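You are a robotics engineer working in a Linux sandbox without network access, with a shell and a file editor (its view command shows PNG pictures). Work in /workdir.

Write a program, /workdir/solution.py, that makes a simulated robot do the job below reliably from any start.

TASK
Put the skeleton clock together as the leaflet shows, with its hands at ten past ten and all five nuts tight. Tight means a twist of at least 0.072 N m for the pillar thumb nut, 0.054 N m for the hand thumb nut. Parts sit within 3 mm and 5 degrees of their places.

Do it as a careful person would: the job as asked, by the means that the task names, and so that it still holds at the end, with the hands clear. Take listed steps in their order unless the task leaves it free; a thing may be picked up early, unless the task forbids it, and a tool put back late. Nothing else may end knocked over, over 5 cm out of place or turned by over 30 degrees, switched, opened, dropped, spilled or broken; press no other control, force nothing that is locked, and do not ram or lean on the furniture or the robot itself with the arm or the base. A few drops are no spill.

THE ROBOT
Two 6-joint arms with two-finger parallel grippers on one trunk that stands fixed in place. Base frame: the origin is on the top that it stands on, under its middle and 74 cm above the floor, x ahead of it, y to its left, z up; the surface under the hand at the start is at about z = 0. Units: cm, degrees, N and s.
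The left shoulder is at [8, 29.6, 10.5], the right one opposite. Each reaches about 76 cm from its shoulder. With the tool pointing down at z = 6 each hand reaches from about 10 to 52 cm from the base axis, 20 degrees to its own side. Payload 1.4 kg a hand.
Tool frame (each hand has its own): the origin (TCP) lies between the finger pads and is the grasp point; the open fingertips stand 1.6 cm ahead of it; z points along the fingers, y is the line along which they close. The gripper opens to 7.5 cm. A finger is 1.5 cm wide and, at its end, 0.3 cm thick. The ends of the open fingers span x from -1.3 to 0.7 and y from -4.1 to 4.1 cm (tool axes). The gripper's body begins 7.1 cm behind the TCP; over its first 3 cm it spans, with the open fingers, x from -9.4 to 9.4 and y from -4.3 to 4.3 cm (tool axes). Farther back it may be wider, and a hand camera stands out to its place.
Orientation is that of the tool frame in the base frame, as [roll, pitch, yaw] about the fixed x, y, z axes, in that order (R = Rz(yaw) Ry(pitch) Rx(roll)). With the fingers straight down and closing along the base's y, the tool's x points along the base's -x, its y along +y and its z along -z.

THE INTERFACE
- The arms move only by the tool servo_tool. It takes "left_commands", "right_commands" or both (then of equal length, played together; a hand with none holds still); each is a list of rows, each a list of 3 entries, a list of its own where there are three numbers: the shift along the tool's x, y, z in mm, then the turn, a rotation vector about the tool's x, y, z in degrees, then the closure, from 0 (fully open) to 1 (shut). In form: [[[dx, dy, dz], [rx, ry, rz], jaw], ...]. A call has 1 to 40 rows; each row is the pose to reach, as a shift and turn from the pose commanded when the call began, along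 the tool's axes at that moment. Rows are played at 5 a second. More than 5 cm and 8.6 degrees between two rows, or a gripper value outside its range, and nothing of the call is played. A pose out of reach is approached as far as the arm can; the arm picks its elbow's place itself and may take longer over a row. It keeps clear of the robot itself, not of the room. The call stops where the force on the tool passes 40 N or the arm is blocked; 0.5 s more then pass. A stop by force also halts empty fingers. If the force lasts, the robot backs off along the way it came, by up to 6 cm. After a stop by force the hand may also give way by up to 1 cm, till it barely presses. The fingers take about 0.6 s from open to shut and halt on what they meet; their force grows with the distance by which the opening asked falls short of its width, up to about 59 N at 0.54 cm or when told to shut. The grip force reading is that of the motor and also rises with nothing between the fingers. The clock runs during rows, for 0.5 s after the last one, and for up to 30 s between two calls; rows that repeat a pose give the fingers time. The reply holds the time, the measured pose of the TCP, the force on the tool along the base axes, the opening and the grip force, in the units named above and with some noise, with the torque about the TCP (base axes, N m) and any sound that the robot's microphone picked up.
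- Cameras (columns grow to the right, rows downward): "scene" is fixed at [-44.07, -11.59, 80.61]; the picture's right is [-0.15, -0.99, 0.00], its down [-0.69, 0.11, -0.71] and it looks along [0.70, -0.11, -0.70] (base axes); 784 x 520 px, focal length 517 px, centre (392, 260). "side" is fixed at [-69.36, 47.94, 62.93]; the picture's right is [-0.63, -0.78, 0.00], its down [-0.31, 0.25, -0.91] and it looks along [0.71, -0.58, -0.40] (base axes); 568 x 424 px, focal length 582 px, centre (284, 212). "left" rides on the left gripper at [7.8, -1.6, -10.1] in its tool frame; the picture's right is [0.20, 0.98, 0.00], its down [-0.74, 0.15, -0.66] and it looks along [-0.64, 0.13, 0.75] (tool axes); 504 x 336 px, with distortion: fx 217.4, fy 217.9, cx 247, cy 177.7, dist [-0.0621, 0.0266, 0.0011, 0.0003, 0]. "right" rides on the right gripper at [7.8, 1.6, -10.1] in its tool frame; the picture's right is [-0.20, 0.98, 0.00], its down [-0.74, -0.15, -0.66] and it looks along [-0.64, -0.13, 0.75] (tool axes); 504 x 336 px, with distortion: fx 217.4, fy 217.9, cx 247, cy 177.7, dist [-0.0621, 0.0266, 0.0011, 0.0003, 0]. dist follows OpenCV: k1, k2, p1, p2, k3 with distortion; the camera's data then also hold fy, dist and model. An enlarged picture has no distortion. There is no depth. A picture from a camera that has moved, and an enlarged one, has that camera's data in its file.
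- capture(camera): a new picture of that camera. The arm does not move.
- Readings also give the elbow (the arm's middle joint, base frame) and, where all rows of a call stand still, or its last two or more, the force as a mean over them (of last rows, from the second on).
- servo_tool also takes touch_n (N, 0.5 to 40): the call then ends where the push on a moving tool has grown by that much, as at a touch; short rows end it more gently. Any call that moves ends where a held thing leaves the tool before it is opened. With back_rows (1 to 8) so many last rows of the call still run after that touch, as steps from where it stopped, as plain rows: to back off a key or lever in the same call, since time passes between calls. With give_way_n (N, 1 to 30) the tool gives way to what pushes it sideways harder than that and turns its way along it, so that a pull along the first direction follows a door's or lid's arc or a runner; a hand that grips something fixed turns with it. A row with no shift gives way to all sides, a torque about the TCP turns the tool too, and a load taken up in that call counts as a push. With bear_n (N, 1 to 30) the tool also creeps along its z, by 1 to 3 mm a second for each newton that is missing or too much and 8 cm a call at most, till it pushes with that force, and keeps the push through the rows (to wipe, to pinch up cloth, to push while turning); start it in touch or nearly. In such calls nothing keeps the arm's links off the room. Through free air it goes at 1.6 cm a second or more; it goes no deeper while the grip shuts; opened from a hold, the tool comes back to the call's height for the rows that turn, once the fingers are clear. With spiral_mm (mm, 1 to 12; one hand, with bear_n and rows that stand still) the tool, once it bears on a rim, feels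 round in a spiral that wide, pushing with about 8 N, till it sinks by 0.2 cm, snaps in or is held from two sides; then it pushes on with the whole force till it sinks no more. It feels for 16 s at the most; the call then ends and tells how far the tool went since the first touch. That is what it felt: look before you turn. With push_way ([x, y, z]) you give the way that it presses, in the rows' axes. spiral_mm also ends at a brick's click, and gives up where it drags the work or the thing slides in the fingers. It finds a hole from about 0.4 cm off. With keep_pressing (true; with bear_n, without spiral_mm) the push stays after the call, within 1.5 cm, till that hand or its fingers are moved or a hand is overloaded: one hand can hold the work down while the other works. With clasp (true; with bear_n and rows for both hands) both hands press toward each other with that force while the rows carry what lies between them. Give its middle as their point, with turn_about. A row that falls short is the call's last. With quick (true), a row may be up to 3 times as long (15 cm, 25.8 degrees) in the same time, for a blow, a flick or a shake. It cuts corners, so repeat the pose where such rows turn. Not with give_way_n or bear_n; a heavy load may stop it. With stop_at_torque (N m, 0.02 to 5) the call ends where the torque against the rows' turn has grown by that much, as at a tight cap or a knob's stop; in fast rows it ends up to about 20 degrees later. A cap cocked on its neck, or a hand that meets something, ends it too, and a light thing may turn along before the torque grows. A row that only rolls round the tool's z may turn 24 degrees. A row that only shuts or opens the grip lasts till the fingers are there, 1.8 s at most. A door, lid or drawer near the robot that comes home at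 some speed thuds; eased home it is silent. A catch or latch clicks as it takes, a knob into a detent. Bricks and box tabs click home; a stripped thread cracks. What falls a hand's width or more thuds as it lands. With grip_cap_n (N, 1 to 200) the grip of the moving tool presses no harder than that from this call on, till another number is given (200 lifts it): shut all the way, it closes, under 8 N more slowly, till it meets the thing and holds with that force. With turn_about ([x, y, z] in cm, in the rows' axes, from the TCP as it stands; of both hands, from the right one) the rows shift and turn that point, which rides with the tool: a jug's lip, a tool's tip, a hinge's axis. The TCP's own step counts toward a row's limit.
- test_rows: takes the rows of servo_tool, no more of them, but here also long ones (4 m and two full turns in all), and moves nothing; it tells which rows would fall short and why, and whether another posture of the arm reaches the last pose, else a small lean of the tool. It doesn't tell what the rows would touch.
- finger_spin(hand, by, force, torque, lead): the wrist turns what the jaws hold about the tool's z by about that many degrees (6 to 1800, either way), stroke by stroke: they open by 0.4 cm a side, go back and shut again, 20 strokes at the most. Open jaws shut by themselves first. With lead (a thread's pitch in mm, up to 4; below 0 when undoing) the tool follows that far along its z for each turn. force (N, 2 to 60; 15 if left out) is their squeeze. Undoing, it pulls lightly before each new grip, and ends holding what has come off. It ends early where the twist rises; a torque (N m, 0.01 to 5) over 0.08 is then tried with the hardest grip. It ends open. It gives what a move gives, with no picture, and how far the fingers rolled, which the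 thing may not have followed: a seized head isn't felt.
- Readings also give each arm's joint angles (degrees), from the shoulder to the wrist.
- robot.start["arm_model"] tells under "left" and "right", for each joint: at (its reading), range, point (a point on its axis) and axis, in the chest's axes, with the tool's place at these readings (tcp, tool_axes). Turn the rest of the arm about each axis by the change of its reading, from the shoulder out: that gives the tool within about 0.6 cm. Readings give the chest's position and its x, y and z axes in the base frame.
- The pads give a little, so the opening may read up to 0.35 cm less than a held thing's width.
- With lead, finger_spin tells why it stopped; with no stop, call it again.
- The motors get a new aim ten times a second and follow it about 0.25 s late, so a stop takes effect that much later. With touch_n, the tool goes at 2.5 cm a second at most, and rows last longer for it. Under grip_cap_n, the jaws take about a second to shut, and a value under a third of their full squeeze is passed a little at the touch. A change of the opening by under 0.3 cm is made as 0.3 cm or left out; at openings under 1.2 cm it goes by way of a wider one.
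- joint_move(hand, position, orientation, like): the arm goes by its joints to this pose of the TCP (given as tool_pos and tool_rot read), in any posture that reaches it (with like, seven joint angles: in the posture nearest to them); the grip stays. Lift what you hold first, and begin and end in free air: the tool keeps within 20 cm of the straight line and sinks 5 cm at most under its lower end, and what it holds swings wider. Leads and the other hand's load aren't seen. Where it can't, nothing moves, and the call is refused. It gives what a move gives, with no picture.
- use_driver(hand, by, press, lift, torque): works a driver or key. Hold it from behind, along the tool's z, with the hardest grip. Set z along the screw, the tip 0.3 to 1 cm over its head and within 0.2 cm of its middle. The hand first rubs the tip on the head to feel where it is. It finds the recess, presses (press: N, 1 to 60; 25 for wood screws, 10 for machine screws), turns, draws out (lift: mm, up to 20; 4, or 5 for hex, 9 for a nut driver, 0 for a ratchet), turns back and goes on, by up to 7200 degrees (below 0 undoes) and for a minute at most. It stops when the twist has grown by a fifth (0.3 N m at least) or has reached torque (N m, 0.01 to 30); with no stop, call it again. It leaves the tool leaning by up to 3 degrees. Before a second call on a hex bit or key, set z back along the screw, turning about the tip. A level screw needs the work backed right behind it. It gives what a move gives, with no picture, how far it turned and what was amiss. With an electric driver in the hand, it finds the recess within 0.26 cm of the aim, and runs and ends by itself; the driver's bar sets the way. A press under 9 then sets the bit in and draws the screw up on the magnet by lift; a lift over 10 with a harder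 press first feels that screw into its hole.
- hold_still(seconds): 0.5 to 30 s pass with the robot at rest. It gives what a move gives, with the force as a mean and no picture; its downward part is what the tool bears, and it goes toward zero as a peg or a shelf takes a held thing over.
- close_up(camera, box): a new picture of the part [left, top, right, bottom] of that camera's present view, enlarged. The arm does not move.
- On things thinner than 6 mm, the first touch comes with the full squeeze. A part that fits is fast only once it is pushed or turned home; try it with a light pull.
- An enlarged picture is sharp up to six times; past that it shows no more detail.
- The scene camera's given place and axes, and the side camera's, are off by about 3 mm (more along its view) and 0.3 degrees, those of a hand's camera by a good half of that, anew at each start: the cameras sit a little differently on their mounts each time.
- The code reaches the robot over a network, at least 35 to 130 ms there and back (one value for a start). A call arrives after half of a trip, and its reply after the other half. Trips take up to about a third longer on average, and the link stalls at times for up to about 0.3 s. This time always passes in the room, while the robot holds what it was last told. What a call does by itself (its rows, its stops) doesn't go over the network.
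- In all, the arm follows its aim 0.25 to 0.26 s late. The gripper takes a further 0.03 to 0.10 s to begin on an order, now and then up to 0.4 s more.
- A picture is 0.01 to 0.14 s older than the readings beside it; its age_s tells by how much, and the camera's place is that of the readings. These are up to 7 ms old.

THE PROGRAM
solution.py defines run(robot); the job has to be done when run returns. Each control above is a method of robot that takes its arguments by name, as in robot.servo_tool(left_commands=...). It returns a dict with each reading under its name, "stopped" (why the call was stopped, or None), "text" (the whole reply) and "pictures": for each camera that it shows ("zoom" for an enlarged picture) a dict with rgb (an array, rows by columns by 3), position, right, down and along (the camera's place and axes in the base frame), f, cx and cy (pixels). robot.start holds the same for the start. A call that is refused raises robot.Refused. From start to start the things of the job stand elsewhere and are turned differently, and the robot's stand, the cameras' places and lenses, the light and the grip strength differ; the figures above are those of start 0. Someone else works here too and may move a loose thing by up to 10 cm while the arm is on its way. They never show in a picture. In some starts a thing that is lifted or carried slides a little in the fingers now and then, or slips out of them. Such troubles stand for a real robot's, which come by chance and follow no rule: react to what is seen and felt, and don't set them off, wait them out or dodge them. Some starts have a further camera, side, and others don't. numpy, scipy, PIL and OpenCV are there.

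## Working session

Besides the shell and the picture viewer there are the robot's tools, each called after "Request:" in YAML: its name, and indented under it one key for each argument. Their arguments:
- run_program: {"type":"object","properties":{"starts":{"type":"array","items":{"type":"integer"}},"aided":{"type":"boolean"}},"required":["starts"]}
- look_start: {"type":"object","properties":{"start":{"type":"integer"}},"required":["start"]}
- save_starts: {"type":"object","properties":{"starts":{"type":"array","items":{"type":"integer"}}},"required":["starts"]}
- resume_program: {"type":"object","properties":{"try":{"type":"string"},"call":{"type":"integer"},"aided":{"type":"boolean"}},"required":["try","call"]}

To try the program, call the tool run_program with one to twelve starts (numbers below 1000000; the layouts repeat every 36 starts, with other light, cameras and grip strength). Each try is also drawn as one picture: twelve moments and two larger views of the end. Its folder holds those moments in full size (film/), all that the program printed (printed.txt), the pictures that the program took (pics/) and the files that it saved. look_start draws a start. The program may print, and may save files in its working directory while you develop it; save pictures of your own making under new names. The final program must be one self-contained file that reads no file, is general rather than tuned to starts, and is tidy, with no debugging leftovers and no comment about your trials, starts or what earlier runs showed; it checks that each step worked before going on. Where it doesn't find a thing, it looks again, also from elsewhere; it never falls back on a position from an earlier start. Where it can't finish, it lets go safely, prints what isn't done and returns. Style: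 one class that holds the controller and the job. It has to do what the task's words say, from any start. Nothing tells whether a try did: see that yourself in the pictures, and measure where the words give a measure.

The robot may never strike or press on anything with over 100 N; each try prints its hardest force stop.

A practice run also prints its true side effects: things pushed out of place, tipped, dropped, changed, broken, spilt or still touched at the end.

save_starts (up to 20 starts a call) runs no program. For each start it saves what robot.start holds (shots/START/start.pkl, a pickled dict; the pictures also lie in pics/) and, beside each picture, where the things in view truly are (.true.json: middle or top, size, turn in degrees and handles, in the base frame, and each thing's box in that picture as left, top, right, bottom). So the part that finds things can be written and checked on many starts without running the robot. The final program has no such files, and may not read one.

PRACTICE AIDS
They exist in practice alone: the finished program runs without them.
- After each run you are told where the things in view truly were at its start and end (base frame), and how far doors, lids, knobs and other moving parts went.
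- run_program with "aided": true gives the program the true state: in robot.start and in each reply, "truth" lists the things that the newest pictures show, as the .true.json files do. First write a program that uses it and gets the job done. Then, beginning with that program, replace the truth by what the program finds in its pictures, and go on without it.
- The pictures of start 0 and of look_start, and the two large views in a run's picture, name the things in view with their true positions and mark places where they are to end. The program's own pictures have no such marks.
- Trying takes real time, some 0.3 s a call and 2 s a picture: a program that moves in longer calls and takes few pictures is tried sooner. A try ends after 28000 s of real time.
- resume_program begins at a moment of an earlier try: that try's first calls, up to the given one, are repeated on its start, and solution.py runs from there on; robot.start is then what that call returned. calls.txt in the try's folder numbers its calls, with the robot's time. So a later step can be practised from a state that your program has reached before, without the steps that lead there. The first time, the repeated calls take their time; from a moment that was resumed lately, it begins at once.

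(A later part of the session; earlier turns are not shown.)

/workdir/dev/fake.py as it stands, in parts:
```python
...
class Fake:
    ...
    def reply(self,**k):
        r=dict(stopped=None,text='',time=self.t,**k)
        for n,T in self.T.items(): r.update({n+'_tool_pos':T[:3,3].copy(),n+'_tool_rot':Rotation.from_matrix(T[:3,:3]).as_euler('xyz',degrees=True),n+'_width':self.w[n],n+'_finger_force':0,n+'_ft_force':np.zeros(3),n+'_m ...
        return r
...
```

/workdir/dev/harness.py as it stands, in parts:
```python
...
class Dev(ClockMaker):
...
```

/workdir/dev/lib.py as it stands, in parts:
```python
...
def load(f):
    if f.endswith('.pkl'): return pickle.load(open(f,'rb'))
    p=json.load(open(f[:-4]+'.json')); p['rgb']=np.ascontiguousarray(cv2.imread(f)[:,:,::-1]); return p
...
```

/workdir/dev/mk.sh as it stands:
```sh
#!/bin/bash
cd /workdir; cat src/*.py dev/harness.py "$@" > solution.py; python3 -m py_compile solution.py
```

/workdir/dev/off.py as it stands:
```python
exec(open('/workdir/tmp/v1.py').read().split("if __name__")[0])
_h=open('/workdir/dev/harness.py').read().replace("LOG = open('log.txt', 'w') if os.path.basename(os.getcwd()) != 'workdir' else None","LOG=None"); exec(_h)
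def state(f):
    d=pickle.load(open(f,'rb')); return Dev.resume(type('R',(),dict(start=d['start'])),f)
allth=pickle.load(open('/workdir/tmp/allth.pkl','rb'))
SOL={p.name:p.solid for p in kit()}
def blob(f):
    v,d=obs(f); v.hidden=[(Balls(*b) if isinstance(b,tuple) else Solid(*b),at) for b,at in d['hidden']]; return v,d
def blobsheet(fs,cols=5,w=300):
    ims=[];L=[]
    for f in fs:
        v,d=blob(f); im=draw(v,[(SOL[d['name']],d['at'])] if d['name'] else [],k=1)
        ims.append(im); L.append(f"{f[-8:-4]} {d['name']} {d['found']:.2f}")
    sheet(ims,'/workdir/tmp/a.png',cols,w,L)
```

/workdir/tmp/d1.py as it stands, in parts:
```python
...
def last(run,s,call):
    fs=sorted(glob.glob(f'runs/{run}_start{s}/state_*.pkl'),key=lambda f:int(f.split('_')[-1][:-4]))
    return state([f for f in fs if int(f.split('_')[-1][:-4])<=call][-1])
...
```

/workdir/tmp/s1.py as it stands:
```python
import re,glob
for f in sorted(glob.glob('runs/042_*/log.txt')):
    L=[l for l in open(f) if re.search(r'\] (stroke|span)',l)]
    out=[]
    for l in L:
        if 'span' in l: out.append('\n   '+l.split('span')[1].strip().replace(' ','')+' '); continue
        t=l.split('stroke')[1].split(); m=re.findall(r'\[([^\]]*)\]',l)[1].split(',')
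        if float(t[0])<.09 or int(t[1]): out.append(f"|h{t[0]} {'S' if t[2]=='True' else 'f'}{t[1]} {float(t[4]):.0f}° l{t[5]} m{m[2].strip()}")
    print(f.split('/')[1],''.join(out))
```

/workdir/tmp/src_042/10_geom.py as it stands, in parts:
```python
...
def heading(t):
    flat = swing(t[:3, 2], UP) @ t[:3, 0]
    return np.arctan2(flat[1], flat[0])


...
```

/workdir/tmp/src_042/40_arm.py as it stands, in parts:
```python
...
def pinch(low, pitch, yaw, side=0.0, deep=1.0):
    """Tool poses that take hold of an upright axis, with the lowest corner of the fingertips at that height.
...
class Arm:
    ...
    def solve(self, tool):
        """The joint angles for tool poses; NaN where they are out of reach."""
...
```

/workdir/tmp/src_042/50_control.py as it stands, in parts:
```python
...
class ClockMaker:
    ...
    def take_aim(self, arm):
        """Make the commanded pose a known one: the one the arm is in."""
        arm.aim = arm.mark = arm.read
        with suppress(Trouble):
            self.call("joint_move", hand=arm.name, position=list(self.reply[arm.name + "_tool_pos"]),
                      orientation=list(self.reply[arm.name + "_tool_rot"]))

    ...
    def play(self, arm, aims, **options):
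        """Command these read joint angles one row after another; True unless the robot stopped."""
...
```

```bash
cd /workdir; sed -n '796,930p' runs/042_start52/log.txt | sed 's/ c[0-9]*\]/]/; s/  */ /g' | cut -c1-190
```

```text
 !! 928 servo_tool stopped in row 29 (right hand): the torque grew by the amount asked; the commanded pose is now the measured one | time: 1393.5 right joints allow a turn about the tool's z
[929 t1394] stroke 0.05 1 False -0.06 158.54 0.22 [-0.1, -0.05, 0.05] [0.4, 0.1, 0.0] 1.4 [-0.2 -0.02 -0.07]
[932 t1401] see board 0.7347717073986294 [ 0.02 -0.02 -0.01 -0.03 0.02 -0.22]
[933 t1401] see seated [0.77 0.82] [ 0.01 0.01 -0.01 0.03 -0.09 -0. ]
[934 t1402] width 1.5 27.9
[935 t1410] stroke -0.01 1 True -0.06 38.6 1.91 [0.08, -0.12, 0.22] [-2.0, -4.8, 0.0] 1.4 [ 0.32 0.09 -0.12]
[938 t1414] see board 0.7584716816984601 [ 0.03 -0.04 -0.02 -0.05 -0.02 -0.26]
[939 t1414] see seated [0.79 0.8 ] [ 0.02 0.01 0.01 -0.23 -0.01 0. ]
[940 t1415] width 1.44 29.5
[942 t1428] stroke 0.01 0 False -0.06 232.49 2.61 [-0.07, -0.13, 0.28] [0.9, 1.5, 0.4] 1.44 [-0.07 -0.02 -0.2 ]
[945 t1436] see board 0.7288819191853826 [-0.03 0.06 -0.02 0. 0.03 -0.11]
[946 t1436] see seated [0.79 0.83] [-0. -0.02 -0.04 0.29 -0.17 -0. ]
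[948 t1439] width 1.4 30.4
 !! 949 servo_tool stopped in row 3 (right hand): the torque grew by the amount asked; the commanded pose is now the measured one | time: 1440.2 right joints allow a turn about the tool's z 
[950 t1441] stroke -0.04 1 False -0.24 3.09 0.14 [-0.02, -0.08, 0.02] [-0.7, -0.1, 0.4] 1.4 [ 0.32 0.13 -0.26]
[953 t1443] see board 0.72370363038001 [-0.06 0.06 0.01 0.02 0.07 -0.05]
[954 t1443] see seated [0.79 0.82] [ 0. 0.02 -0.02 0.31 -0.48 0. ]
[955 t1445] width 1.4 30.7
 !! 956 servo_tool stopped in row 4 (right hand): the torque grew by the amount asked; the commanded pose is now the measured one | time: 1446.5 right joints allow a turn about the tool's z 
[957 t1447] stroke -0.02 2 True -0.24 2.73 0.02 [0.03, 0.04, -0.02] [0.0, 0.5, -0.4] 1.4 [ 0.26 0.11 -0.14]
[960 t1450] see board 0.7342394203082979 [-0.07 0.08 -0.01 -0.02 0.03 -0.01]
[961 t1450] see seated [0.79 0.82] [ 0.01 0.01 -0.01 0.13 -0.32 0. ]
[962 t1452] KEEP 962
[962 t1452] plan pillar nut 3 1.6 right True [44.43 -2.61 7.4 ] 16.0 [ 4.02 9.83 28.21 -53.22 -1.19 -4.61] [ 37.29 36.54 -26.61 -25.14 3.3 9.53]
[964 t1459] see pillar nut 3 [0.73 0.72] [-0.49 -0.38 0.34 -0.29 0.67 -0.08]
[966 t1463] see pillar nut 3 [0.77 0.79] [-0.08 0.23 -0.21 -0.03 1.66 0.23]
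[966 t1463] miss [-0.42 0.6 -1.74]
[968 t1466] see pillar nut 3 [0.76 0.78] [ 0.08 0.08 -0.1 -0.13 0.9 0.19]
[968 t1466] miss [-0.01 0.28 -0.92]
[970 t1470] see pillar nut 3 [0.74 0.79] [ 0.06 -0.06 -0.01 -0.56 0.58 0.1 ]
[970 t1470] miss [ 0.1 -0.07 -0.75]
[972 t1472] see pillar nut 3 [0.75 0.81] [-0.01 0.02 -0.02 -0.41 0.43 0.14]
[972 t1472] miss [-0.01 -0.07 -0.1 ]
[973 t1473] width 1.4 33.7
[975 t1476] see held [0.76 1. ] [ 0.06 0.01 -0.02 0.22 1.11 0.07]
[977 t1479] see board 0.7513788920480265 [-0.01 0.18 -0.03 0.05 0.05 0.22]
[978 t1479] see held [0.85 1. ] [ 0.01 0. -0.01 0.09 -0.01 0.02]
[978 t1479] off [-0.02 0.24 4.4 0.76 0.64 -0.08] [-1.7, -2.0, -0.7]
[980 t1483] see board 0.6670753122296695 [ 0.03 0.09 0.12 0. -0.18 -0.08]
[981 t1483] see held [0.84 1. ] [-0.03 -0.02 -0.06 0.26 0.01 0.05]
[981 t1483] off [ 0.06 0.07 1.41 -0.2 0.16 0.47] [4.7, 2.4, 1.3]
[983 t1486] see board 0.7070289085433813 [ 0.02 0.07 0.11 0.05 -0.13 0.13]
[984 t1486] see held [0.84 1. ] [ 0.01 0.01 0. 0.02 -0.04 -0.01]
[984 t1486] off [-0.04 0.04 1.24 -0.2 -0.17 -0.16] [3.7, 3.3, 1.4]
[986 t1489] see board 0.7298307239238457 [ 0.05 0.07 0.09 0.03 -0.16 -0. ]
[987 t1489] see held [0.82 1. ] [ 0. -0.01 -0.02 -0.34 0.19 -0.03]
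[987 t1489] off [-0.01 0.01 0.5 -0.37 -0.48 -0.01] [4.1, 1.7, 1.7]
[990 t1492] see board 0.7512732943570353 [-0.03 0.03 -0.09 -0.09 0.14 -0.09]
[991 t1492] see seated [0.72 0.74] [-0.01 -0.01 0.47 -0.68 -0.5 -0. ]
[991 t1492] RESULT pillar nut 3 [ 0.01 -0.01 0.47 0.46 -0.71 -0. ]
[991 t1492] span right [ 12. 575. 395.]
[993 t1494] see board 0.7133799462919367 [ 0.26 -0.19 -0.07 -0.13 -0.11 -0.5 ]
[996 t1501] see board 0.8245321313833894 [-0.14 0.1 0.03 -0.04 0.05 0.08]
[997 t1501] see seated [0.69 0.77] [-0.01 0.02 0.39 -0.02 -0.55 -0. ]
[999 t1504] width 1.44 30.4
[1000 t1516] stroke 0.39 0 False -0.28 179.38 0.84 [-0.09, 0.04, 0.04] [-2.5, -1.9, 1.0] 1.4 [-0.44 0.06 -0.14]
[1003 t1523] see board 0.7859308792932357 [-0.02 0.12 0.02 0.02 -0.1 0.67]
[1004 t1523] see seated [0.7 0.78] [-0. 0.01 0.34 -0.38 0.02 0. ]
[1005 t1524] width 1.4 27.4
[1006 t1532] stroke 0.34 0 False -0.28 179.13 1.23 [-0.1, 0.06, 0.03] [-3.4, -3.0, -0.7] 1.4 [-0.65 0.1 -0.42]
[1009 t1538] see board 0.7881538452393995 [ 0.08 0.1 0.01 0. -0.16 1.28]
[1010 t1538] see seated [0.73 0.79] [ 0.04 0.02 0.32 -0.06 -0.79 0. ]
[1012 t1542] width 1.4 30.4
[1013 t1551] stroke 0.32 0 False -0.44 179.42 1.02 [-0.18, 0.14, 0.02] [-0.2, -0.7, -0.3] 1.4 [-0.69 0.57 -0.44]
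[1016 t1558] see board 0.5081865699559486 [ 0.42 0.14 -0.16 0.04 -0.4 0.92]
[1017 t1558] see seated [0.23 0.33] [ 0.15 0.09 0.57 -0.5 0.19 0. ]
[1017 t1558] TROUBLE the pillar nut 3 did not stay on its stud
[1023 t1569] see board 0.3714795720331418 [ 0.43 -0.04 0.22 0.24 -0.52 1.2 ]
[1024 t1569] see board 0.5481592014047639 [ 0.7 -0.04 0.09 0.1 -0.11 3.47]
[1025 t1569] see seated [0.73 0.75] [-0.02 0. 0.4 -0.27 -0.1 -0. ]
[1025 t1569] RESULT pillar nut 3 [-0. -0.02 0.4 0.07 -0.28 0. ]
[1025 t1569] span right [ 12. 200. 45.]
[1027 t1572] see board 0.7442289304014118 [ 0.09 0.3 0.05 0.14 -0.07 0.38]
[1030 t1578] see board 0.7742958811693724 [-0.13 -0.1 0.09 -0.19 0.17 0.63]
[1031 t1578] see seated [0.72 0.81] [ 0.03 0.02 0.29 -0.27 -0.38 0. ]
[1036 t1586] width 0.0 13.8
[1036 t1586] stroke 0.29 0 False -0.48 -0.92 -0.23 [-0.03, -0.01, 0.03] [-1.2, -0.5, -1.7] 0.0 [-1.45 -0.77 -0.28]
[1037 t1587] TROUBLE the pillar nut 3 does not get tight
[1041 t1592] span right [ 12. 195. 45.]
[1043 t1596] see board 0.591200907563993 [ 0.48 -0.14 0.14 0.19 -0.23 1.19]
[1046 t1603] see board 0.7974204994451024 [ 0.12 -0.17 0.03 -0.23 -0.06 1.27]
[1047 t1603] see seated [0.73 0.77] [ 0.05 0.03 0.33 -0.79 0.96 -0. ]
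[1051 t1610] width 0.0 33.0
[1051 t1610] stroke 0.33 0 False 0.16 -1.18 -0.27 [-0.01, 0.0, 0.0] [0.9, 0.7, 0.0] 0.0 [-1.37 -2.46 -0.49]
[1052 t1611] TROUBLE the pillar nut 3 does not get tight
[1056 t1616] span right [ 12. 195. 45.]
[1058 t1620] see board 0.5639016547570332 [ 0.52 -0. 0.23 0.42 -0.27 1.45]
[1061 t1627] see board 0.7608110537435128 [ 0.05 -0.01 0.07 -0.19 0.04 1.25]
[1062 t1627] see seated [0.79 0.84] [ 0.05 0.03 0.21 -0.44 0.55 -0. ]
[1066 t1634] width 0.0 43.8
[1066 t1634] stroke 0.21 0 False -0.7 -1.97 -0.17 [0.01, 0.02, 0.01] [-0.6, -0.5, -0.2] 0.0 [-1.58 -1.89 -1.25]
[1067 t1635] TROUBLE the pillar nut 3 does not get tight
[1071 t1640] span right [ 12. 190. 50.]
[1073 t1644] see board 0.6869662814692326 [ 0.39 -0.02 0.11 0.25 -0.16 0.84]
[1076 t1651] see board 0.7567637076697497 [-0.24 0.18 -0.01 -0.11 0.22 0.98]
[1077 t1651] see seated [0.77 0.79] [ 0.05 0.01 0.29 -0.71 0.93 0. ]
[1082 t1659] width 0.0 11.8
[1082 t1659] stroke 0.29 0 False -0.7 -0.97 -0.27 [-0.02, 0.04, -0.01] [2.1, 1.2, 2.5] 0.0 [-0.9 -2.11 -2.67]
[1083 t1660] TROUBLE the pillar nut 3 does not get tight
[1087 t1665] span right [ 12. 185. 50.]
[1090 t1670] see board 0.645027785448362 [ 0.36 -0.01 0.18 0.3 -0.2 0.56]
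[1093 t1677] see board 0.749446081152898 [-0.12 -0.03 0.01 -0.15 0.43 0.59]
[1094 t1677] see seated [0.72 0.82] [ 0.03 0.03 0.28 -0.46 -0.28 0. ]
[1098 t1684] width 1.44 27.4
 !! 1099 servo_tool stopped in row 4 (right hand): the torque grew by the amount asked; the commanded pose is now the measured one | time: 1685.6 right joints allow a turn about the tool's z
[1100 t1686] stroke 0.28 1 False -0.45 4.61 0.23 [-0.04, 0.04, 0.14] [2.2, 1.2, 0.7] 1.36 [-1.01 -0.2 0.33]
[1103 t1689] see board 0.7492328849506565 [ 0.14 -0.05 -0.05 -0.07 0.11 0.68]
[1104 t1689] see seated [0.73 0.78] [ 0.03 0.02 0.26 -0.31 0.49 0. ]
[1107 t1693] width 1.4 29.0
[1108 t1699] stroke 0.26 1 True -0.5 38.75 1.11 [0.05, -0.03, 0.09] [0.0, -0.1, 0.1] 1.4 [-0.89 -0.4 -0.37]
[1111 t1702] see board 0.6085381687749744 [ 0.29 0.05 -0.07 0.04 -0.19 1.27]
[1112 t1702] see seated [0.77 0.81] [ 0.05 0.07 0.36 -0.84 0.73 0. ]
[1113 t1704] width 1.4 27.8
[1114 t1709] stroke 0.36 0 False -0.5 134.62 0.86 [-0.07, 0.0, 0.04] [-0.5, -1.4, 1.2] 1.4 [-0.94 0.42 -0.49]
[1117 t1715] see board 0.4529174660218348 [ 0.56 -0. 0. 0.2 -0.54 1.65]
[1118 t1715] see seated [0.69 0.78] [ 0.17 0.09 0.36 -1.69 0.73 0. ]
[1119 t1717] width 0.0 27.4
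[1119 t1717] stroke 0.35 0 False -0.5 0.48 -0.25 [0.06, -0.05, -0.04] [-3.0, -1.9, -1.6] 0.0 [-1.84 -1.6 -1.01]
[1120 t1718] TROUBLE the pillar nut 3 does not get tight
[1124 t1724] span right [ 20. 195. 40.]
[1126 t1727] see board 0.28446268496216714 [-0. -0.74 -0.33 -0.79 0.35 -0.56]
[1127 t1727] see board 0.38572825740683486 [ 0.17 -0.77 0.23 0.21 -0.22 3.12]
[1128 t1727] see board 0.5881412414231303 [ 0.62 -0.47 -0.14 -0.25 0.05 4.2 ]
[1129 t1732] TROUBLE no room to turn the pillar nut 3
[1133 t1737] span right [ 20. 185. 40.]
[1135 t1739] see board 0.6739249947566449 [-0.08 0.26 0.01 -0.01 -0.04 0.68]
[1138 t1745] see board 0.732828425658651 [ 0.01 -0. 0.05 -0.14 0.36 0.11]
[1139 t1745] see seated [0.7 0.77] [ 0.04 0.03 0.24 -0.37 0.23 0. ]
[1144 t1754] width 0.0 4.7
[1144 t1754] stroke 0.24 0 False -0.49 -1.39 -0.27 [0.02, -0.01, 0.01] [-2.0, -1.2, -0.8] 0.0 [-1.79 -1.9 -0.48]
[1145 t1755] TROUBLE the pillar nut 3 does not get tight
 !! 1153 servo_tool stopped in row 9 (right hand): the arm was blocked (hand on something outside); the commanded pose is now the measured one | time: 1766.5 right joints allow a turn about 
```

```bash
cd /workdir; python3 tmp/s1.py | cut -c1-260
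```

```text
042_start36 
   right[0.535.295.] |h0.05 f0 239° l1.05 m0.04|h-0.02 f1 50° l0.01 m-0.03|h-0.01 S2 14° l0.01 m0.01
   right[0.515.280.] |h0.05 f0 234° l1.13 m0.05|h0.05 f0 234° l1.02 m0.03|h-0.02 f1 147° l0.09 m-0.01|h-0.05 S2 18° l0.16 m0.03
   right[0.525.290.] |h0.06 f0 234° l0.93 m0.02|h0.06 f1 142° l0.0 m0.0|h0.02 S2 14° l0.02 m0.0
   right[0.540.305.] |h0.05 f1 139° l0.09 m-0.02|h0.03 S2 8° l0.02 m0.0
   right[0.530.290.] |h0.01 f1 74° l-0.04 m-0.03|h-0.0 S2 10° l0.04 m0.02
042_start37 
   left[0.560.315.] |h0.08 f0 244° l0.62 m0.05|h0.03 f0 244° l1.09 m0.03|h0.02 f1 236° l0.21 m-0.01|h-0.05 S2 13° l0.0 m0.04
   left[0.530.290.] |h0.06 f0 240° l0.46 m0.07|h0.0 f0 239° l1.04 m0.06|h-0.03 f1 71° l-0.01 m0.02|h-0.07 S2 35° l0.06 m0.03
   left[0.540.305.] |h0.05 f0 234° l1.1 m0.03|h0.0 f1 138° l-0.04 m-0.04|h-0.01 S2 21° l0.04 m0.01
   left[0.560.320.] |h0.06 f0 239° l1.26 m0.06|h-0.0 f1 59° l0.1 m-0.02|h-0.03 S2 17° l-0.06 m0.02
   left[0.550.310.] |h0.08 f0 240° l0.9 m-0.01|h0.03 f0 240° l0.5 m-0.01|h-0.03 f1 35° l-0.04 m-0.04|h-0.02 S1 39° l1.55 m0.13|h-0.03 f2 1° l0.17 m0.03
042_start46 
   right[0.600.360.] |h0.08 f0 239° l1.4 m0.05|h-0.05 f0 240° l0.85 m0.07|h-0.04 f0 240° l0.81 m0.02|h-0.12 f1 42° l0.02 m-0.01|h-0.01 S2 36° l0.05 m-0.01
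   right[0.575.330.] |h0.05 f0 245° l0.62 m0.03|h0.04 f0 245° l1.33 m0.05|h-0.01 f1 188° l0.16 m0.03|h-0.06 S2 16° l-0.01 m0.03
   right[0.570.335.] |h0.02 f0 235° l0.83 m-0.03|h0.01 f1 132° l0.02 m-0.03|h-0.04 S2 4° l0.06 m0.03
   right[0.590.355.] |h0.08 f1 118° l-0.09 m0.03|h0.06 S2 4° l-0.01 m-0.03
   right[6.205.10.] |h0.08 f0 195° l0.99 m0.03|h0.01 f0 195° l0.68 m-0.01|h-0.0 f1 35° l-0.01 m0.0|h-0.06 S2 31° l0.19 m0.06
042_start49 
   right[6.300.70.] |h0.08 f0 230° l0.57 m0.05|h0.0 f0 230° l0.55 m0.04|h-0.01 f1 139° l0.61 m0.03|h-0.08 S2 12° l-0.05 m-0.01
   right[0.305.70.] |h0.04 f0 234° l1.07 m0.06|h0.03 f0 234° l0.99 m0.08|h-0.03 f1 141° l0.15 m0.0|h-0.08 S2 8° l-0.09 m0.05
   right[0.290.55.] |h0.07 f0 234° l1.18 m0.06|h0.04 f0 235° l0.89 m0.05|h-0.05 f1 158° l0.21 m0.0|h-0.05 S2 35° l-0.02 m0.06
   right[6.290.60.] |h0.08 f0 230° l0.53 m0.05|h0.04 f1 144° l0.06 m0.01|h0.01 S2 14° l-0.06 m0.0
   right[6.260.100.] |h0.08 f0 160° l0.83 m0.03|h0.04 f1 89° l0.12 m-0.06|h0.02 S2 31° l0.14 m0.07
042_start52 
   left[0.525.290.] |h0.01 f0 234° l1.08 m0.02|h0.0 f1 131° l0.1 m-0.03|h-0.03 S2 1° l0.07 m0.02
   right[0.250.15.] |h0.07 f0 234° l0.87 m0.03|h0.05 f1 159° l0.22 m0.05|h-0.01 S1 39° l1.91 m0.22|h0.01 f0 232° l2.61 m0.28|h-0.04 f1 3° l0.14 m0.02|h-0.02 S2 3° l0.02 m-0.02
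   right[12.575.395.] 
   right[12.200.45.] 
   right[12.195.45.] 
   right[12.195.45.] 
   right[12.190.50.] 
   right[12.185.50.] |h0.28 f1 5° l0.23 m0.14|h0.26 S1 39° l1.11 m0.09
   right[20.195.40.] 
   right[20.185.40.] 
042_start60 
   left[0.350.115.] |h0.06 f0 234° l0.92 m0.03|h0.02 f1 122° l0.0 m-0.01|h-0.02 S1 39° l1.59 m0.12|h-0.01 f2 8° l0.71 m0.09
   left[0.370.130.] |h0.08 f0 240° l0.64 m0.03|h0.06 f0 239° l1.04 m0.02|h-0.02 f0 239° l0.99 m0.01|h-0.05 f1 71° l0.67 m0.04|h-0.07 S2 14° l0.04 m0.03
   left[0.360.115.] |h0.04 f1 222° l0.17 m0.01|h0.02 S1 39° l0.94 m0.07|h0.0 f2 10° l0.99 m0.08
   left[0.340.105.] |h0.04 f0 234° l0.89 m0.03|h0.0 f1 151° l0.22 m0.04|h-0.04 S1 38° l1.92 m0.24|h0.0 f2 27° l0.93 m0.05
042_start64 
   right[0.410.170.] |h0.08 f0 239° l0.95 m0.03|h0.05 f1 110° l0.19 m0.03|h0.04 S2 33° l-0.05 m0.03
   right[0.430.195.] |h0.08 f0 235° l0.49 m0.04|h0.0 f0 234° l0.85 m0.06|h-0.03 f1 150° l0.22 m-0.01|h-0.05 S2 21° l0.05 m0.03
   right[0.445.205.] |h0.08 f0 239° l1.0 m0.06|h0.04 f1 120° l0.08 m-0.06|h0.02 S1 39° l1.44 m0.15|h0.03 f2 1° l0.31 m0.03
   right[0.425.180.] |h0.06 f0 244° l1.1 m0.01|h0.01 f1 219° l0.16 m0.04|h-0.07 S1 40° l0.85 m0.03|h-0.04 f2 2° l0.71 m0.11
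   right[0.430.190.] |h0.06 f0 240° l0.86 m0.05|h0.02 f1 88° l-0.03 m-0.01|h0.02 S2 10° l0.22 m0.08
042_start65 
   left[0.505.265.] |h0.08 f0 239° l0.66 m0.06|h0.01 f1 165° l0.2 m-0.02|h0.0 S1 39° l1.53 m0.15|h-0.02 f2 0° l0.34 m0.07
   right[0.265.25.] 
   right[0.260.20.] |h0.33 f1 68° l0.52 m0.01|h0.32 S1 40° l0.78 m0.04|h0.05 f0 239° l1.38 m0.03|h-0.02 f0 9° l0.27 m0.02
   right[0.250.10.] |h-0.0 f1 48° l0.3 m0.05|h0.02 S1 40° l0.57 m0.04|h-0.03 f2 186° l0.23 m0.01
   right[0.600.365.] |h0.02 f0 234° l0.73 m0.02|h-0.0 f0 234° l1.06 m0.06|h-0.06 f1 139° l-0.02 m0.01|h-0.09 S2 12° l0.25 m0.03
   right[6.600.385.] |h0.04 f0 215° l0.73 m0.06|h0.04 f1 165° l0.06 m0.0|h-0.04 S2 37° l-0.06 m0.03
   left[0.495.260.] 
   left[0.495.260.] 
   left[0.495.260.] 
   left[0.495.260.] 
   left[0.495.260.] 
   left[0.495.260.] |h0.48 f1 2° l0.97 m0.05|h0.51 S1 40° l0.83 m0.02
042_start66 
   left[0.550.310.] |h0.27 f1 124° l0.26 m0.02
   left[0.550.310.] |h0.07 f0 240° l0.64 m0.05|h0.06 f0 240° l1.1 m0.03|h0.01 f0 240° l1.11 m0.02|h-0.04 f1 174° l-0.07 m0.03|h-0.08 S1 40° l0.76 m0.1|h-0.08 f2 8° l0.15 m-0.02
   right[6.265.35.] 
   right[6.265.35.] |h0.02 f1 137° l-0.03 m-0.02|h0.02 S2 4° l0.01 m0.02
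   left[0.535.300.] 
   left[0.535.300.] 
   left[0.535.300.] |h0.05 f0 235° l0.94 m0.05|h0.01 f0 235° l0.88 m0.04|h-0.04 f0 235° l0.88 m0.02|h-0.12 f1 100° l0.09 m0.0|h-0.12 S2 26° l0.0 m-0.01
   left[0.550.315.] |h0.06 f0 235° l0.51 m0.01|h0.03 f0 235° l0.78 m0.04|h-0.03 f1 132° l-0.11 m-0.07|h-0.08 S1 39° l1.8 m0.2|h-0.05 f2 16° l0.69 m0.05
   left[0.540.305.] |h0.12 f1 118° l-0.02 m0.03|h0.07 S2 36° l0.0 m0.1
042_start67 
   right[0.260.25.] |h0.08 f0 234° l1.31 m0.05|h0.02 f0 234° l1.02 m0.02|h-0.03 f1 167° l0.22 m-0.03|h-0.08 S2 35° l-0.02 m0.02
   right[0.245.5.] |h0.07 f0 240° l0.36 m0.03|h0.02 f0 240° l0.86 m0.04|h-0.02 f1 159° l0.0 m-0.02|h-0.05 S1 39° l1.26 m0.16|h-0.04 f2 1° l0.28 m0.04
   right[0.595.360.] |h0.07 f0 235° l0.59 m0.07|h0.03 f0 234° l0.8 m0.03|h-0.02 f0 234° l0.97 m-0.01|h-0.1 f1 129° l0.04 m0.02|h-0.13 S2 13° l0.09 m0.05
   right[0.250.15.] |h0.08 f0 234° l1.11 m0.05|h0.03 f1 156° l0.32 m0.05|h-0.0 S1 39° l1.51 m0.2|h0.02 f2 30° l0.61 m0.03
   right[0.250.10.] |h0.06 f0 239° l1.03 m0.03|h-0.03 f1 132° l0.23 m-0.01|h-0.02 S2 1° l0.02 m0.06
042_start68 
   right[0.465.225.] |h0.04 f0 240° l0.35 m0.01|h-0.0 f0 240° l0.49 m0.01|h-0.04 f1 120° l0.25 m-0.01|h-0.12 S1 39° l1.26 m0.19|h-0.07 f2 1° l0.46 m0.09
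   right[0.465.230.] |h-0.04 f0 6° l-0.04 m0.02|h0.03 f0 -0° l-0.1 m0.01
   right[0.465.230.] |h0.03 f0 234° l1.29 m0.01|h-0.04 f1 214° l0.23 m0.01|h-0.06 S2 2° l0.21 m0.06
   right[0.480.245.] |h0.05 f0 234° l0.96 m0.05|h0.03 f0 234° l1.09 m0.02|h-0.03 f0 235° l0.9 m-0.01|h-0.09 f1 153° l0.08 m0.02|h-0.11 S2 26° l0.01 m0.0
   right[0.485.245.] |h0.05 f0 240° l0.7 m0.02|h-0.02 f0 240° l0.96 m0.04|h-0.04 f1 85° l0.07 m0.0|h-0.06 S2 1° l0.33 m0.06
   right[0.475.235.] |h0.05 f1 94° l-0.09 m-0.03|h0.01 S2 15° l0.11 m0.1
042_start70 
   right[0.265.25.] |h0.05 f0 239° l1.06 m0.05|h0.02 f1 133° l0.2 m0.0|h-0.02 S2 4° l0.01 m0.0
   right[0.250.10.] |h0.02 f0 240° l0.66 m0.02|h-0.02 f1 147° l0.23 m0.02|h-0.02 S2 32° l0.19 m0.07
   right[0.600.360.] |h0.03 f0 239° l1.1 m0.05|h0.02 f0 239° l1.01 m0.04|h-0.07 f1 129° l0.19 m0.01|h-0.07 S2 9° l0.17 m0.05
   right[0.250.15.] |h0.05 f0 234° l0.99 m0.01|h-0.0 f0 234° l1.1 m0.04|h-0.02 f1 146° l0.01 m0.01|h-0.02 S2 23° l-0.07 m0.07
   right[0.250.15.] |h0.07 f1 108° l-0.03 m-0.01|h0.03 S2 26° l-0.08 m0.04
```

```bash
cd /workdir; R=runs/042_start52/o; python3 dev/view.py tmp/a.png 4 440 $R/0996.jpg $R/1003.jpg $R/1009.jpg $R/1016.jpg $R/1027.jpg $R/1030.jpg $R/1043.jpg $R/1046.jpg $R/1058.jpg $R/1061.jpg $R/1073.jpg $R/1076.jpg; sed -n '1025,1037p' runs/042_start52/calls.txt | cut -c1-200; cat src/40_arm.py
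```

```text
1025 1569.1 s close_up
1026 1571.8 s servo_tool
1027 1571.8 s close_up
1028 1575.2 s servo_tool
1029 1578.4 s servo_tool
1030 1578.4 s close_up
1031 1578.5 s close_up
1032 1580.5 s servo_tool
1033 1581.9 s servo_tool
1034 1583.3 s servo_tool
1035 1584.6 s servo_tool
1036 1586.0 s servo_tool
1037 1586.9 s servo_tool


# ---------------------------------------------------------------- the arms

FLIP = np.diag([-1.0, 1.0, -1.0])
UPPER_ARM, FOREARM, WRIST, REACH = 26.4, np.array([24.5, 0, 6.0]), 7.4, np.array([-4.4, 0, -16.625])
LOWEST, HIGHEST = np.radians([[-145, -86, -74, -170, -86, -116], [145, 116, 83, -3.5, 86, 116]])
TIP = 1.55


def fingers(width):
    """Both fingers at that opening, in the tool's frame."""
    blocks = []
    for side in (1, -1):
        tip, knee, root = [[(x, side * (width / 2 + y), z) for x, y in ((0.66, inner), (0.66, outer), (far, outer), (far, inner))]
                           for z, inner, outer, far in ((1.46, 0, 0.26, -0.54), (-1.18, 0.08, 0.73, -2.85), (-5.6, 0.38, 2.57, -6.86))]
        blocks.append(block(tip + knee, "robot", [(tip[1], knee[1], 1), (tip[3], knee[3], 1), (tip[0], tip[3], 1), (tip[0], tip[1], 1)]))
        blocks.append(block(knee + root, "robot", [(knee[1], root[1], 1), (knee[3], np.add(knee[3], root[3]) / 2, 1)]))
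    return Solid([], blocks)


def gripper_balls(width, camera):
    """Spheres (x, y, z, radius) that fill the gripper, in the tool's frame."""
    balls = [(-4.4, 0, -12, 3.2), (-4.4, 0, -16.5, 3.2), (8.5, camera[1], -11.5, 2.0),
             (5, camera[1], -12.5, 1.3), (1.5, camera[1], -12.5, 1.3)]
    for x in (-8.3, -5.7, -3.1, -0.6):
        balls += [(x, y, -8.5, 1.6) for y in (-3, 0, 3)] + [(x, side * (width / 2 + 1.2), -6.6, 1.5) for side in (1, 0, -1)]
    for z in (1.45, 1.0, 0.5, 0.0, -0.6, -1.2, -1.9, -2.7, -3.6, -4.7):
        r = np.interp(-z, [-1.45, 1.2, 5.6], [0.15, 0.37, 1.25])
        far = np.interp(-z, [-1.6, 3.8, 5.6], [-0.6, -5.5, -9.5]) + r
        balls += [(x, side * (width / 2 + r), z, r) for side in (1, -1) for x in (0.66 - r, (0.66 - r + far) / 2, far)]
    return np.array(balls)


def pinch(low, pitch, yaw, side=0.0, deep=1.0):
    """Tool poses that take hold of an upright axis, with the lowest corner of the fingertips at that height.

    In a `deep` hold, pitched fingers have the axis run through that corner rather than between the corners.
    """
    across = 0.06 + 0.5 * deep * np.clip(pitch / 0.9, -1, 1)
    height = low + np.abs((np.where(pitch > 0, 0.66, -0.54) - across) * np.sin(pitch))
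    tips = pose(np.multiply.outer(height, UP), rz(yaw) @ ry(-pitch) @ FLIP)
    return tips @ pose(np.stack(np.broadcast_arrays(-across, side, -TIP), -1))


def any_pinches(solid, yaws):
    """The ways to pinch the solid's tubes across and its discs by the rim: each a width and tool poses in its frame."""
    ways, pitch = [], np.radians(np.arange(7.5, 360, 15))[:, None]
    for x, y, low, high, radius, *_ in solid.tubes:
        for height in np.linspace(low, high, int(high - low) + 3)[1:-1] if 0.4 < radius < 2.6 and x == y == 0 else ():
            tools = pose(UP * height, rz(yaws) @ ry(-pitch) @ FLIP) @ pose((-0.06, 0, min(radius - 0.28, 0.3) - TIP))
            ways.append((2 * radius, tools.reshape(-1, 4, 4)))
        if 0.1 < high - low < 0.4 and radius > 1.3:
            tools = pose(axes=rz(yaws)) @ pose((radius - 0.25, 0, (low + high) / 2))
            tools = tools @ pose(axes=rx(np.pi / 2) @ ry(np.radians([-130, -110, -90, -70, -50])))[:, None]
            tools = (tools @ pose(axes=rz(np.array([0, np.pi])))[:, None, None]) @ pose((-0.06, 0, 0.4 - TIP))
            ways.append((high - low, tools.reshape(-1, 4, 4)))
    return ways


class Arm:
    """One arm's geometry and state. Joint angles are true ones, unless they are called read or aimed."""

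    def __init__(self, name, start):
        self.name = name
        self.base = np.array(start["arm_model"][name]["point"][0]) * [1, 1, 0] + np.array(start["chest position"]) * UP
        self.offset, self.shift, self.stand = np.zeros(6), np.zeros(6), np.eye(4)
        self.mount = inverse(told_pose(start, name)) @ View(start["pictures"][name]).told
        self.band = np.radians([[0.25, 0.9, 0.7, 0.7, 0.6, 0.65], [0.25, 1.15, 1.3, 0.6, 0.6, 0.65]])
        self.read = self.aim = self.mark = self.solve(told_pose(start, name))
        self.way = np.ones(6)
        self.width = self.opening = min(start[name + "_width"], 7.5)
        self.held = self.grasp = self.origin = self.goal = self.landing = None

    @property
    def joints(self):
        return self.read + self.offset

    @property
    def tool(self):
        return self.place(self.joints)

    def camera(self, joints):
        return self.place(joints) @ nudged(self.mount, self.shift)

    def sway(self, joints, at):
        """How a pose that is tied to the camera moves with each joint, the camera's mount and the arm's stand."""
        seen = inverse(self.camera(joints)) @ at
        cameras = [*self.camera(joints + 1e-4 * np.eye(6)),
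                   *(self.place(joints) @ nudged(self.mount, self.shift + step) for step in 1e-4 * np.eye(6)),
                   *(nudged(np.eye(4), step) @ self.camera(joints) for step in 1e-4 * np.eye(6))]
        return np.array([gap(at, camera @ seen) for camera in cameras]).T / 1e-4

    def links(self, joints):
        """Shoulder, elbow, end of the forearm, the wrist's frame before its roll, and the tool's pose."""
        yaw, (upper, fore, wrist) = self.stand[:3, :3] @ rz(joints[..., 0]), np.moveaxis(np.cumsum(joints[..., 1:4], -1), -1, 0)
        shoulder = carry(self.stand, self.base) + 2 * yaw[..., 0]
        elbow = shoulder + UPPER_ARM * (yaw @ ry(upper))[..., 2]
        end = elbow + yaw @ ry(fore) @ FOREARM
        axes = yaw @ ry(wrist)
        hand = pose(end - WRIST * axes[..., 2], axes @ rx(joints[..., 4]))
        axes = hand[..., :3, :3] @ rz(joints[..., 5])
        return shoulder, elbow, end, hand, pose(hand[..., :3, 3] + axes @ REACH, axes @ FLIP)

    def place(self, joints):
        return self.links(joints)[-1]

    def solve(self, tool):
        """The joint angles for tool poses; NaN where they are out of reach."""
        tool = inverse(self.stand) @ tool
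        axes = tool[..., :3, :3] @ FLIP
        x, y, z = np.moveaxis(tool[..., :3, 3] - axes @ REACH - self.base, -1, 0)
        yaw = np.arctan2(y, x)
        m = rz(-yaw) @ axes
        pitch = np.arctan2(m[..., 0, 2], m[..., 2, 2])
        out, up, fore = np.hypot(x, y) - 2 + WRIST * np.sin(pitch), z + WRIST * np.cos(pitch), np.linalg.norm(FOREARM)
        bend = (out ** 2 + up ** 2 - UPPER_ARM ** 2 - fore ** 2) / (2 * UPPER_ARM * fore)
        bend = np.arccos(np.where(np.abs(bend) <= 1.1, np.clip(bend, -1, 1), np.nan))
        upper = np.arctan2(out, up) - np.arctan2(fore * np.sin(bend), UPPER_ARM + fore * np.cos(bend))
        elbow = bend - np.arctan2(FOREARM[0], FOREARM[2])
        return np.stack([yaw, upper, elbow, pitch - upper - elbow, -np.arcsin(np.clip(m[..., 1, 2], -1, 1)),
                         np.arctan2(m[..., 1, 0], m[..., 1, 1])], -1)

    def slack(self, joints):
        """How far (degrees) the nearest joint is from its end; negative beyond it."""
        read = joints - self.offset
        room = np.minimum(read - LOWEST, HIGHEST - read).min(-1)
        return np.degrees(np.nan_to_num(room, nan=-1.0))

    def balls(self, joints, width):
        """Centres and radii of spheres that fill the arm; the gripper's come first."""
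        shoulder, elbow, end, hand, tool = self.links(joints)
        grip = gripper_balls(width, self.mount[:3, 3])
        wrist = carry(hand, [(0, 0, 0), (5.3, 0, 0), (2.5, 4, 6), (2.5, -4, 6)])
        limbs = np.stack([a + (b - a) * share for a, b in ((end, elbow), (elbow, shoulder))
                          for share in np.arange(5) / 5], -2)
        return (np.concatenate([carry(tool, grip[:, :3]), wrist, limbs], -2),
                np.concatenate([grip[:, 3], [3.5, 3.7, 4, 4], [4.5] * 5, [6, 5.5, 4.5, 4.5, 4.5]]))


def told_pose(reply, name):
    return pose(reply[name + "_tool_pos"], Rotation.from_euler("xyz", reply[name + "_tool_rot"], degrees=True).as_matrix())
```

View /workdir/tmp/a.png

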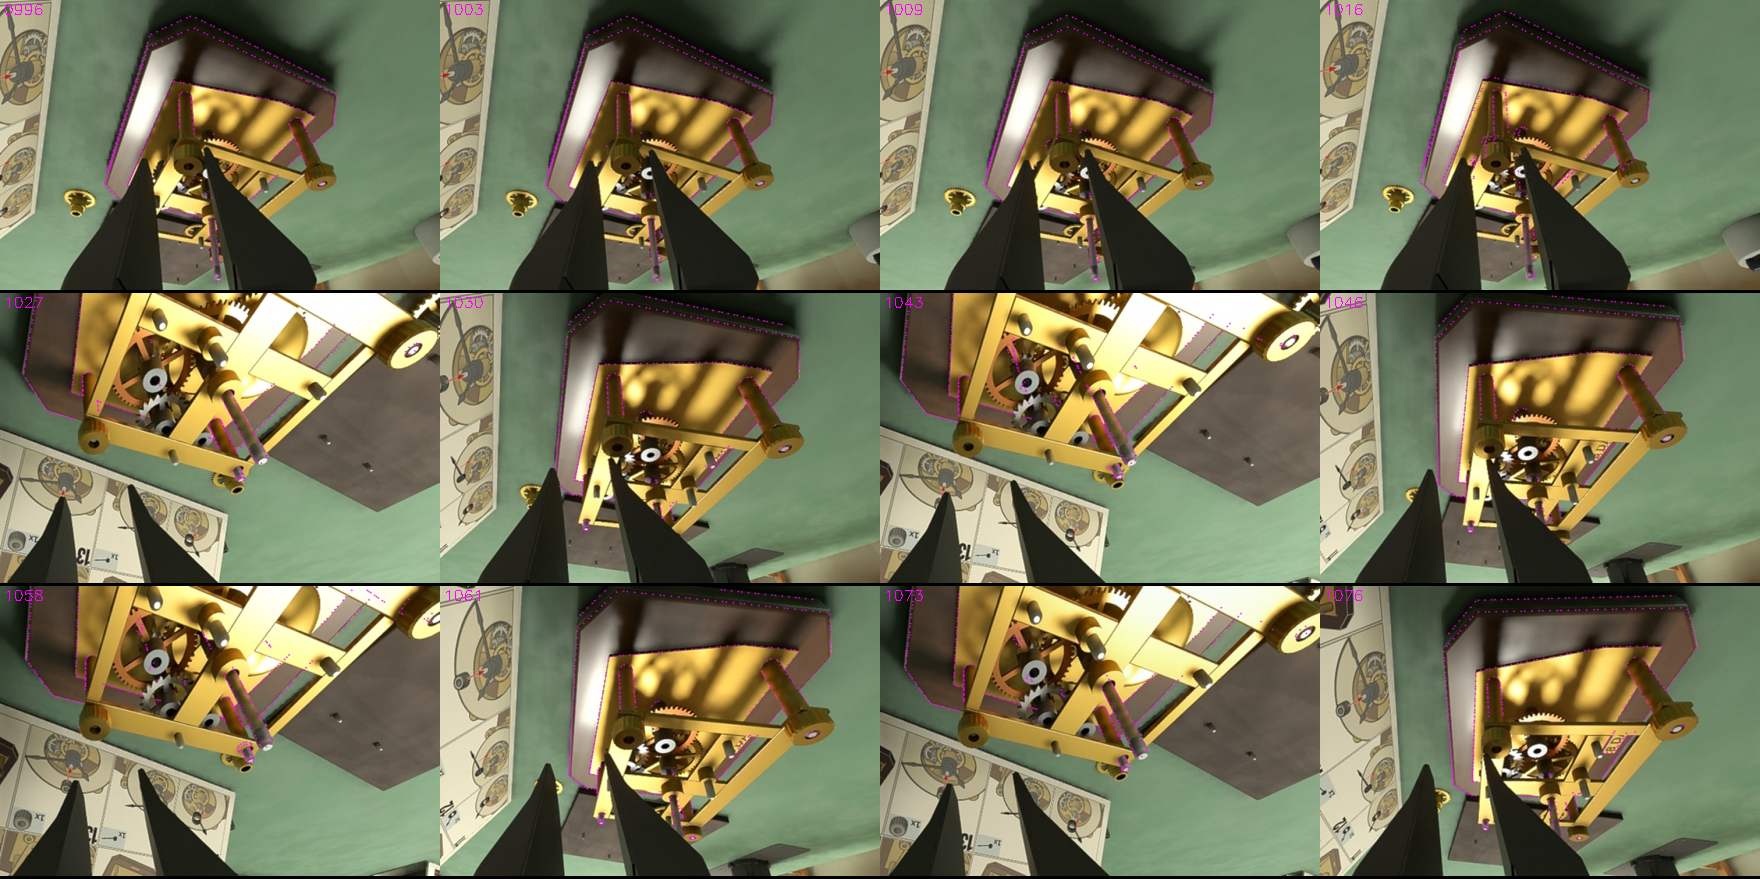

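```bash
cd /workdir; cat tmp/d1.py | head -30; cat > tmp/g1.py <<'E'
import sys,pickle,glob
exec(open('tmp/d1.py').read().split('def why')[0])
np.set_printoptions(precision=2,suppress=True,linewidth=200)
c=last('042',52,962); arm=c.arms[1]
print(np.degrees(arm.band), np.degrees(arm.offset), np.degrees(arm.aim-arm.read))
nut=[p for p in c.parts if p.name=='pillar nut 3'][0]
for n,pitch,yaw in ((996,12,575),(1003,12,575),(1009,12,575),(1016,12,575),(1030,12,200),(1046,12,195),(1061,12,195),(1076,12,190),(1093,12,185),(1103,12,185),(1111,12,185),(1117,12,185)):
    d=pickle.load(open(f'runs/042_start52/o/{n:04d}.pkl','rb'))
    j=d['joints'][1]; want=arm.solve(d['at']@nut.seat@pinch(.3,np.radians(pitch),np.radians(yaw)))
    print(n,np.degrees(d['reads'][1]),np.degrees(j-want),np.degrees(j-d['reads'][1]), d['at'][:3,3], round(np.degrees(heading(d['at'])),1))
E
python3 tmp/g1.py; ls runs/042_start52/ | head -30; tail -5 runs/042_start52/printed.txt
```

```text
exec(open('/workdir/dev/off.py').read())
import glob
def last(run,s,call):
    fs=sorted(glob.glob(f'runs/{run}_start{s}/state_*.pkl'),key=lambda f:int(f.split('_')[-1][:-4]))
    return state([f for f in fs if int(f.split('_')[-1][:-4])<=call][-1])
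def why(c,p):
    tools,cost,pitch=c.holds(p,lean(p.at)>40); at=p.at
    print(p.name,at[:3,3],'lean',lean(at),'dir',at[:3,2],'sunk',c.sunk(carry(at,p.solid.corners)))
    room=np.min([c.leeroom(p,shifted(tools,r*at[2,:3]),e) for r,e in((.45,2),(.45,1.2),(1.2,2),(2.2,2))],0)
    sunk=c.sunk(carry(at,p.solid.corners)); at=shifted(at,UP*np.clip(sunk,-.4*(sunk>-1),.8))
    for a in c.arms:
        T=at@tools; J=a.solve(np.stack([shifted(T,UP*r) for r in(0,1.5,3)])); sl=a.slack(J).min(0)
        out=[]
        for i,j in np.argwhere((sl>-3)&np.isfinite(cost)):
            cs,r=a.balls(J[0,i,j],p.width+2); tab=(cs[:,2]-1.25*r).min()
            rm=c.clearance(a,J[:,i,j],p.width+2,-.9,[p]+c.arms).min()
            near=min(((b.distance(carry(inverse(t),cs[:-10]))-r[:-10]).min(),k) for k,(b,t) in enumerate(c.bodies([p]+c.arms)))
            out.append((min(sl[i,j]-1,(tab+.1)*3,rm-.15,(room[i,j]-.1)*5),np.degrees(pitch[i,0]),j*15,sl[i,j],tab,rm,room[i,j],*near,*np.degrees(J[0,i,j])))
        print(a.name); [print('  ',np.array(o).round(1)) for o in sorted(out,reverse=True)[:5]]
if __name__=='__main__':
  for s,call,name in((24,272,'barrel'),(0,585,'minute hand')):
    c=last('038',s,call); p=[p for p in c.parts if p.name==name][0]
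    d=pickle.load(open(f'runs/038_start{s}/o/{call:04d}.pkl','rb')); p.at=d['at']; why(c,p)
    m=c.plan(p,p.solid.squared(p.at)); print('PLAN',m and (m[0].name,m[2][:3,3],lean(m[1]@pose(axes=FLIP)),np.degrees(m[0].solve(p.at@m[1])),c.keep_out(m[0],m[0].solve(p.at@m[1])[None],3)))
[[-0.25  1.03  0.3   0.7   0.11  0.8 ]
 [ 0.25  1.55  1.3   0.92  0.6   0.04]] [-0.75  0.32  0.63  4.57  0.64  1.52] [ 0.03 -1.48 -0.86  0.48  0.13  0.63]
996 [ 38.97  44.28 -42.94  -8.47  11.7   86.68] [-0.32 -0.41 -0.65 -0.9  -0.25 -0.55] [-0.77  0.4   0.43  4.74  0.62  1.64] [39.86  2.3   0.03] -86.8
1003 [ 39.46  44.15 -42.25  -8.53  11.94  86.86] [ 0.18 -0.84  0.59 -1.19  0.04 -0.98] [-0.78  0.41  0.42  4.72  0.62  1.65] [39.97  2.33  0.02] -86.3
1009 [ 39.45  44.59 -43.08  -8.5   11.66  87.45] [ 0.21 -0.93  0.7  -1.67 -0.18 -1.19] [-0.8   0.43  0.41  4.73  0.63  1.64] [40.07  2.32  0.01] -85.5
1016 [ 39.37  45.27 -43.92  -8.47  11.71  88.29] [ 0.29 -0.76  0.38 -1.43  0.02 -0.4 ] [-0.81  0.44  0.39  4.77  0.66  1.61] [40.42  2.36 -0.16] -85.7
1030 [ 39.34  49.11 -52.04  -9.88  12.73  76.44] [ 0.63  0.24 -2.21 -3.7   1.1  -0.89] [-0.8   0.44  0.31  4.92  0.67  1.56] [40.6   2.19  0.09] -82.2
1046 [ 38.73  49.52 -52.7  -10.16  13.12  73.25] [ 0.32 -0.05 -1.66 -3.6   1.81 -0.48] [-0.77  0.52  0.22  4.94  0.66  1.56] [40.94  2.05  0.03] -81.0
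1061 [ 38.61  50.89 -55.64 -10.6   12.58  74.25] [ 0.2   0.23 -2.48 -5.2   1.12 -0.14] [-0.73  0.59  0.14  5.    0.64  1.54] [40.99  2.17  0.07] -80.3
1076 [ 38.34  50.26 -54.7  -10.47  11.39  69.07] [-0.27  0.07 -2.62 -3.48  0.05 -0.19] [-0.71  0.64  0.09  5.03  0.64  1.52] [40.77  2.36 -0.01] -80.2
1093 [ 38.46  50.62 -55.08 -10.55  12.17  64.35] [ 0.25  0.25 -2.64 -3.01  1.07 -0.14] [-0.7   0.69  0.07  5.01  0.61  1.51] [40.93  2.16  0.01] -80.2
1103 [ 38.53  49.72 -52.62 -10.13  11.34  64.35] [ 0.45 -0.82  0.06 -2.45  0.35 -0.5 ] [-0.7   0.7   0.05  4.99  0.62  1.51] [41.19  2.15 -0.05] -80.0
1111 [ 38.36  49.88 -52.16 -10.17  10.7   64.48] [ 0.24 -1.21  1.53 -2.78 -0.24 -1.08] [-0.7   0.69  0.06  4.98  0.63  1.5 ] [41.36  2.24 -0.07] -79.3
1117 [ 38.41  51.35 -54.71 -10.59  11.47  64.61] [ 0.49 -0.28  0.22 -3.65  0.57 -1.77] [-0.7   0.67  0.12  4.97  0.65  1.48] [41.67  2.2   0.  ] -78.7
b
calls.txt
film
film.png
log.txt
o
pics
printed.txt
q
solution.py
state_163.pkl
state_168.pkl
state_246.pkl
state_251.pkl
state_385.pkl
state_423.pkl
state_463.pkl
state_494.pkl
state_524.pkl
state_565.pkl
state_825.pkl
state_962.pkl
missing []
Stopped: the pillar nut 3 does not get tight.
Not done: pillar nut 3, pillar nut 4, minute wheel, cannon pinion, hour wheel, dial, hour hand, minute hand, hand nut.
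done
```

```bash
cd /workdir; cat > dev/e9.py <<'E'
@guard
def run(robot):
    c=Dev(robot); arm=c.arms[1]
    for a in c.arms: c.take_aim(a)
    def go(q,n=4):
        q=np.radians(q); c.play(arm,list(np.linspace(arm.aim,q,n+1)[1:])+[q,q])
        print(np.degrees(q),np.degrees(arm.read-q),c.reply['right_joint angles'],c.halt)
    q0=np.degrees(arm.read); go([q0[0],-10,-10,-30,0,0],12); go([30,-10,-10,-30,0,0],20)
    for j2,j3,j5,j6 in((30,-53,12,70),(30,-53,0,0),(25,-43,12,87),(5,-10,12,70),(5,-10,0,0)):
        go([30,j2,j3,-25,j5,j6],12)
        for j4 in(-14,-11,-8,-6,-4): go([30,j2,j3,j4,j5,j6])
E
dev/mk.sh dev/e9.py
```

```text
(no output)
```

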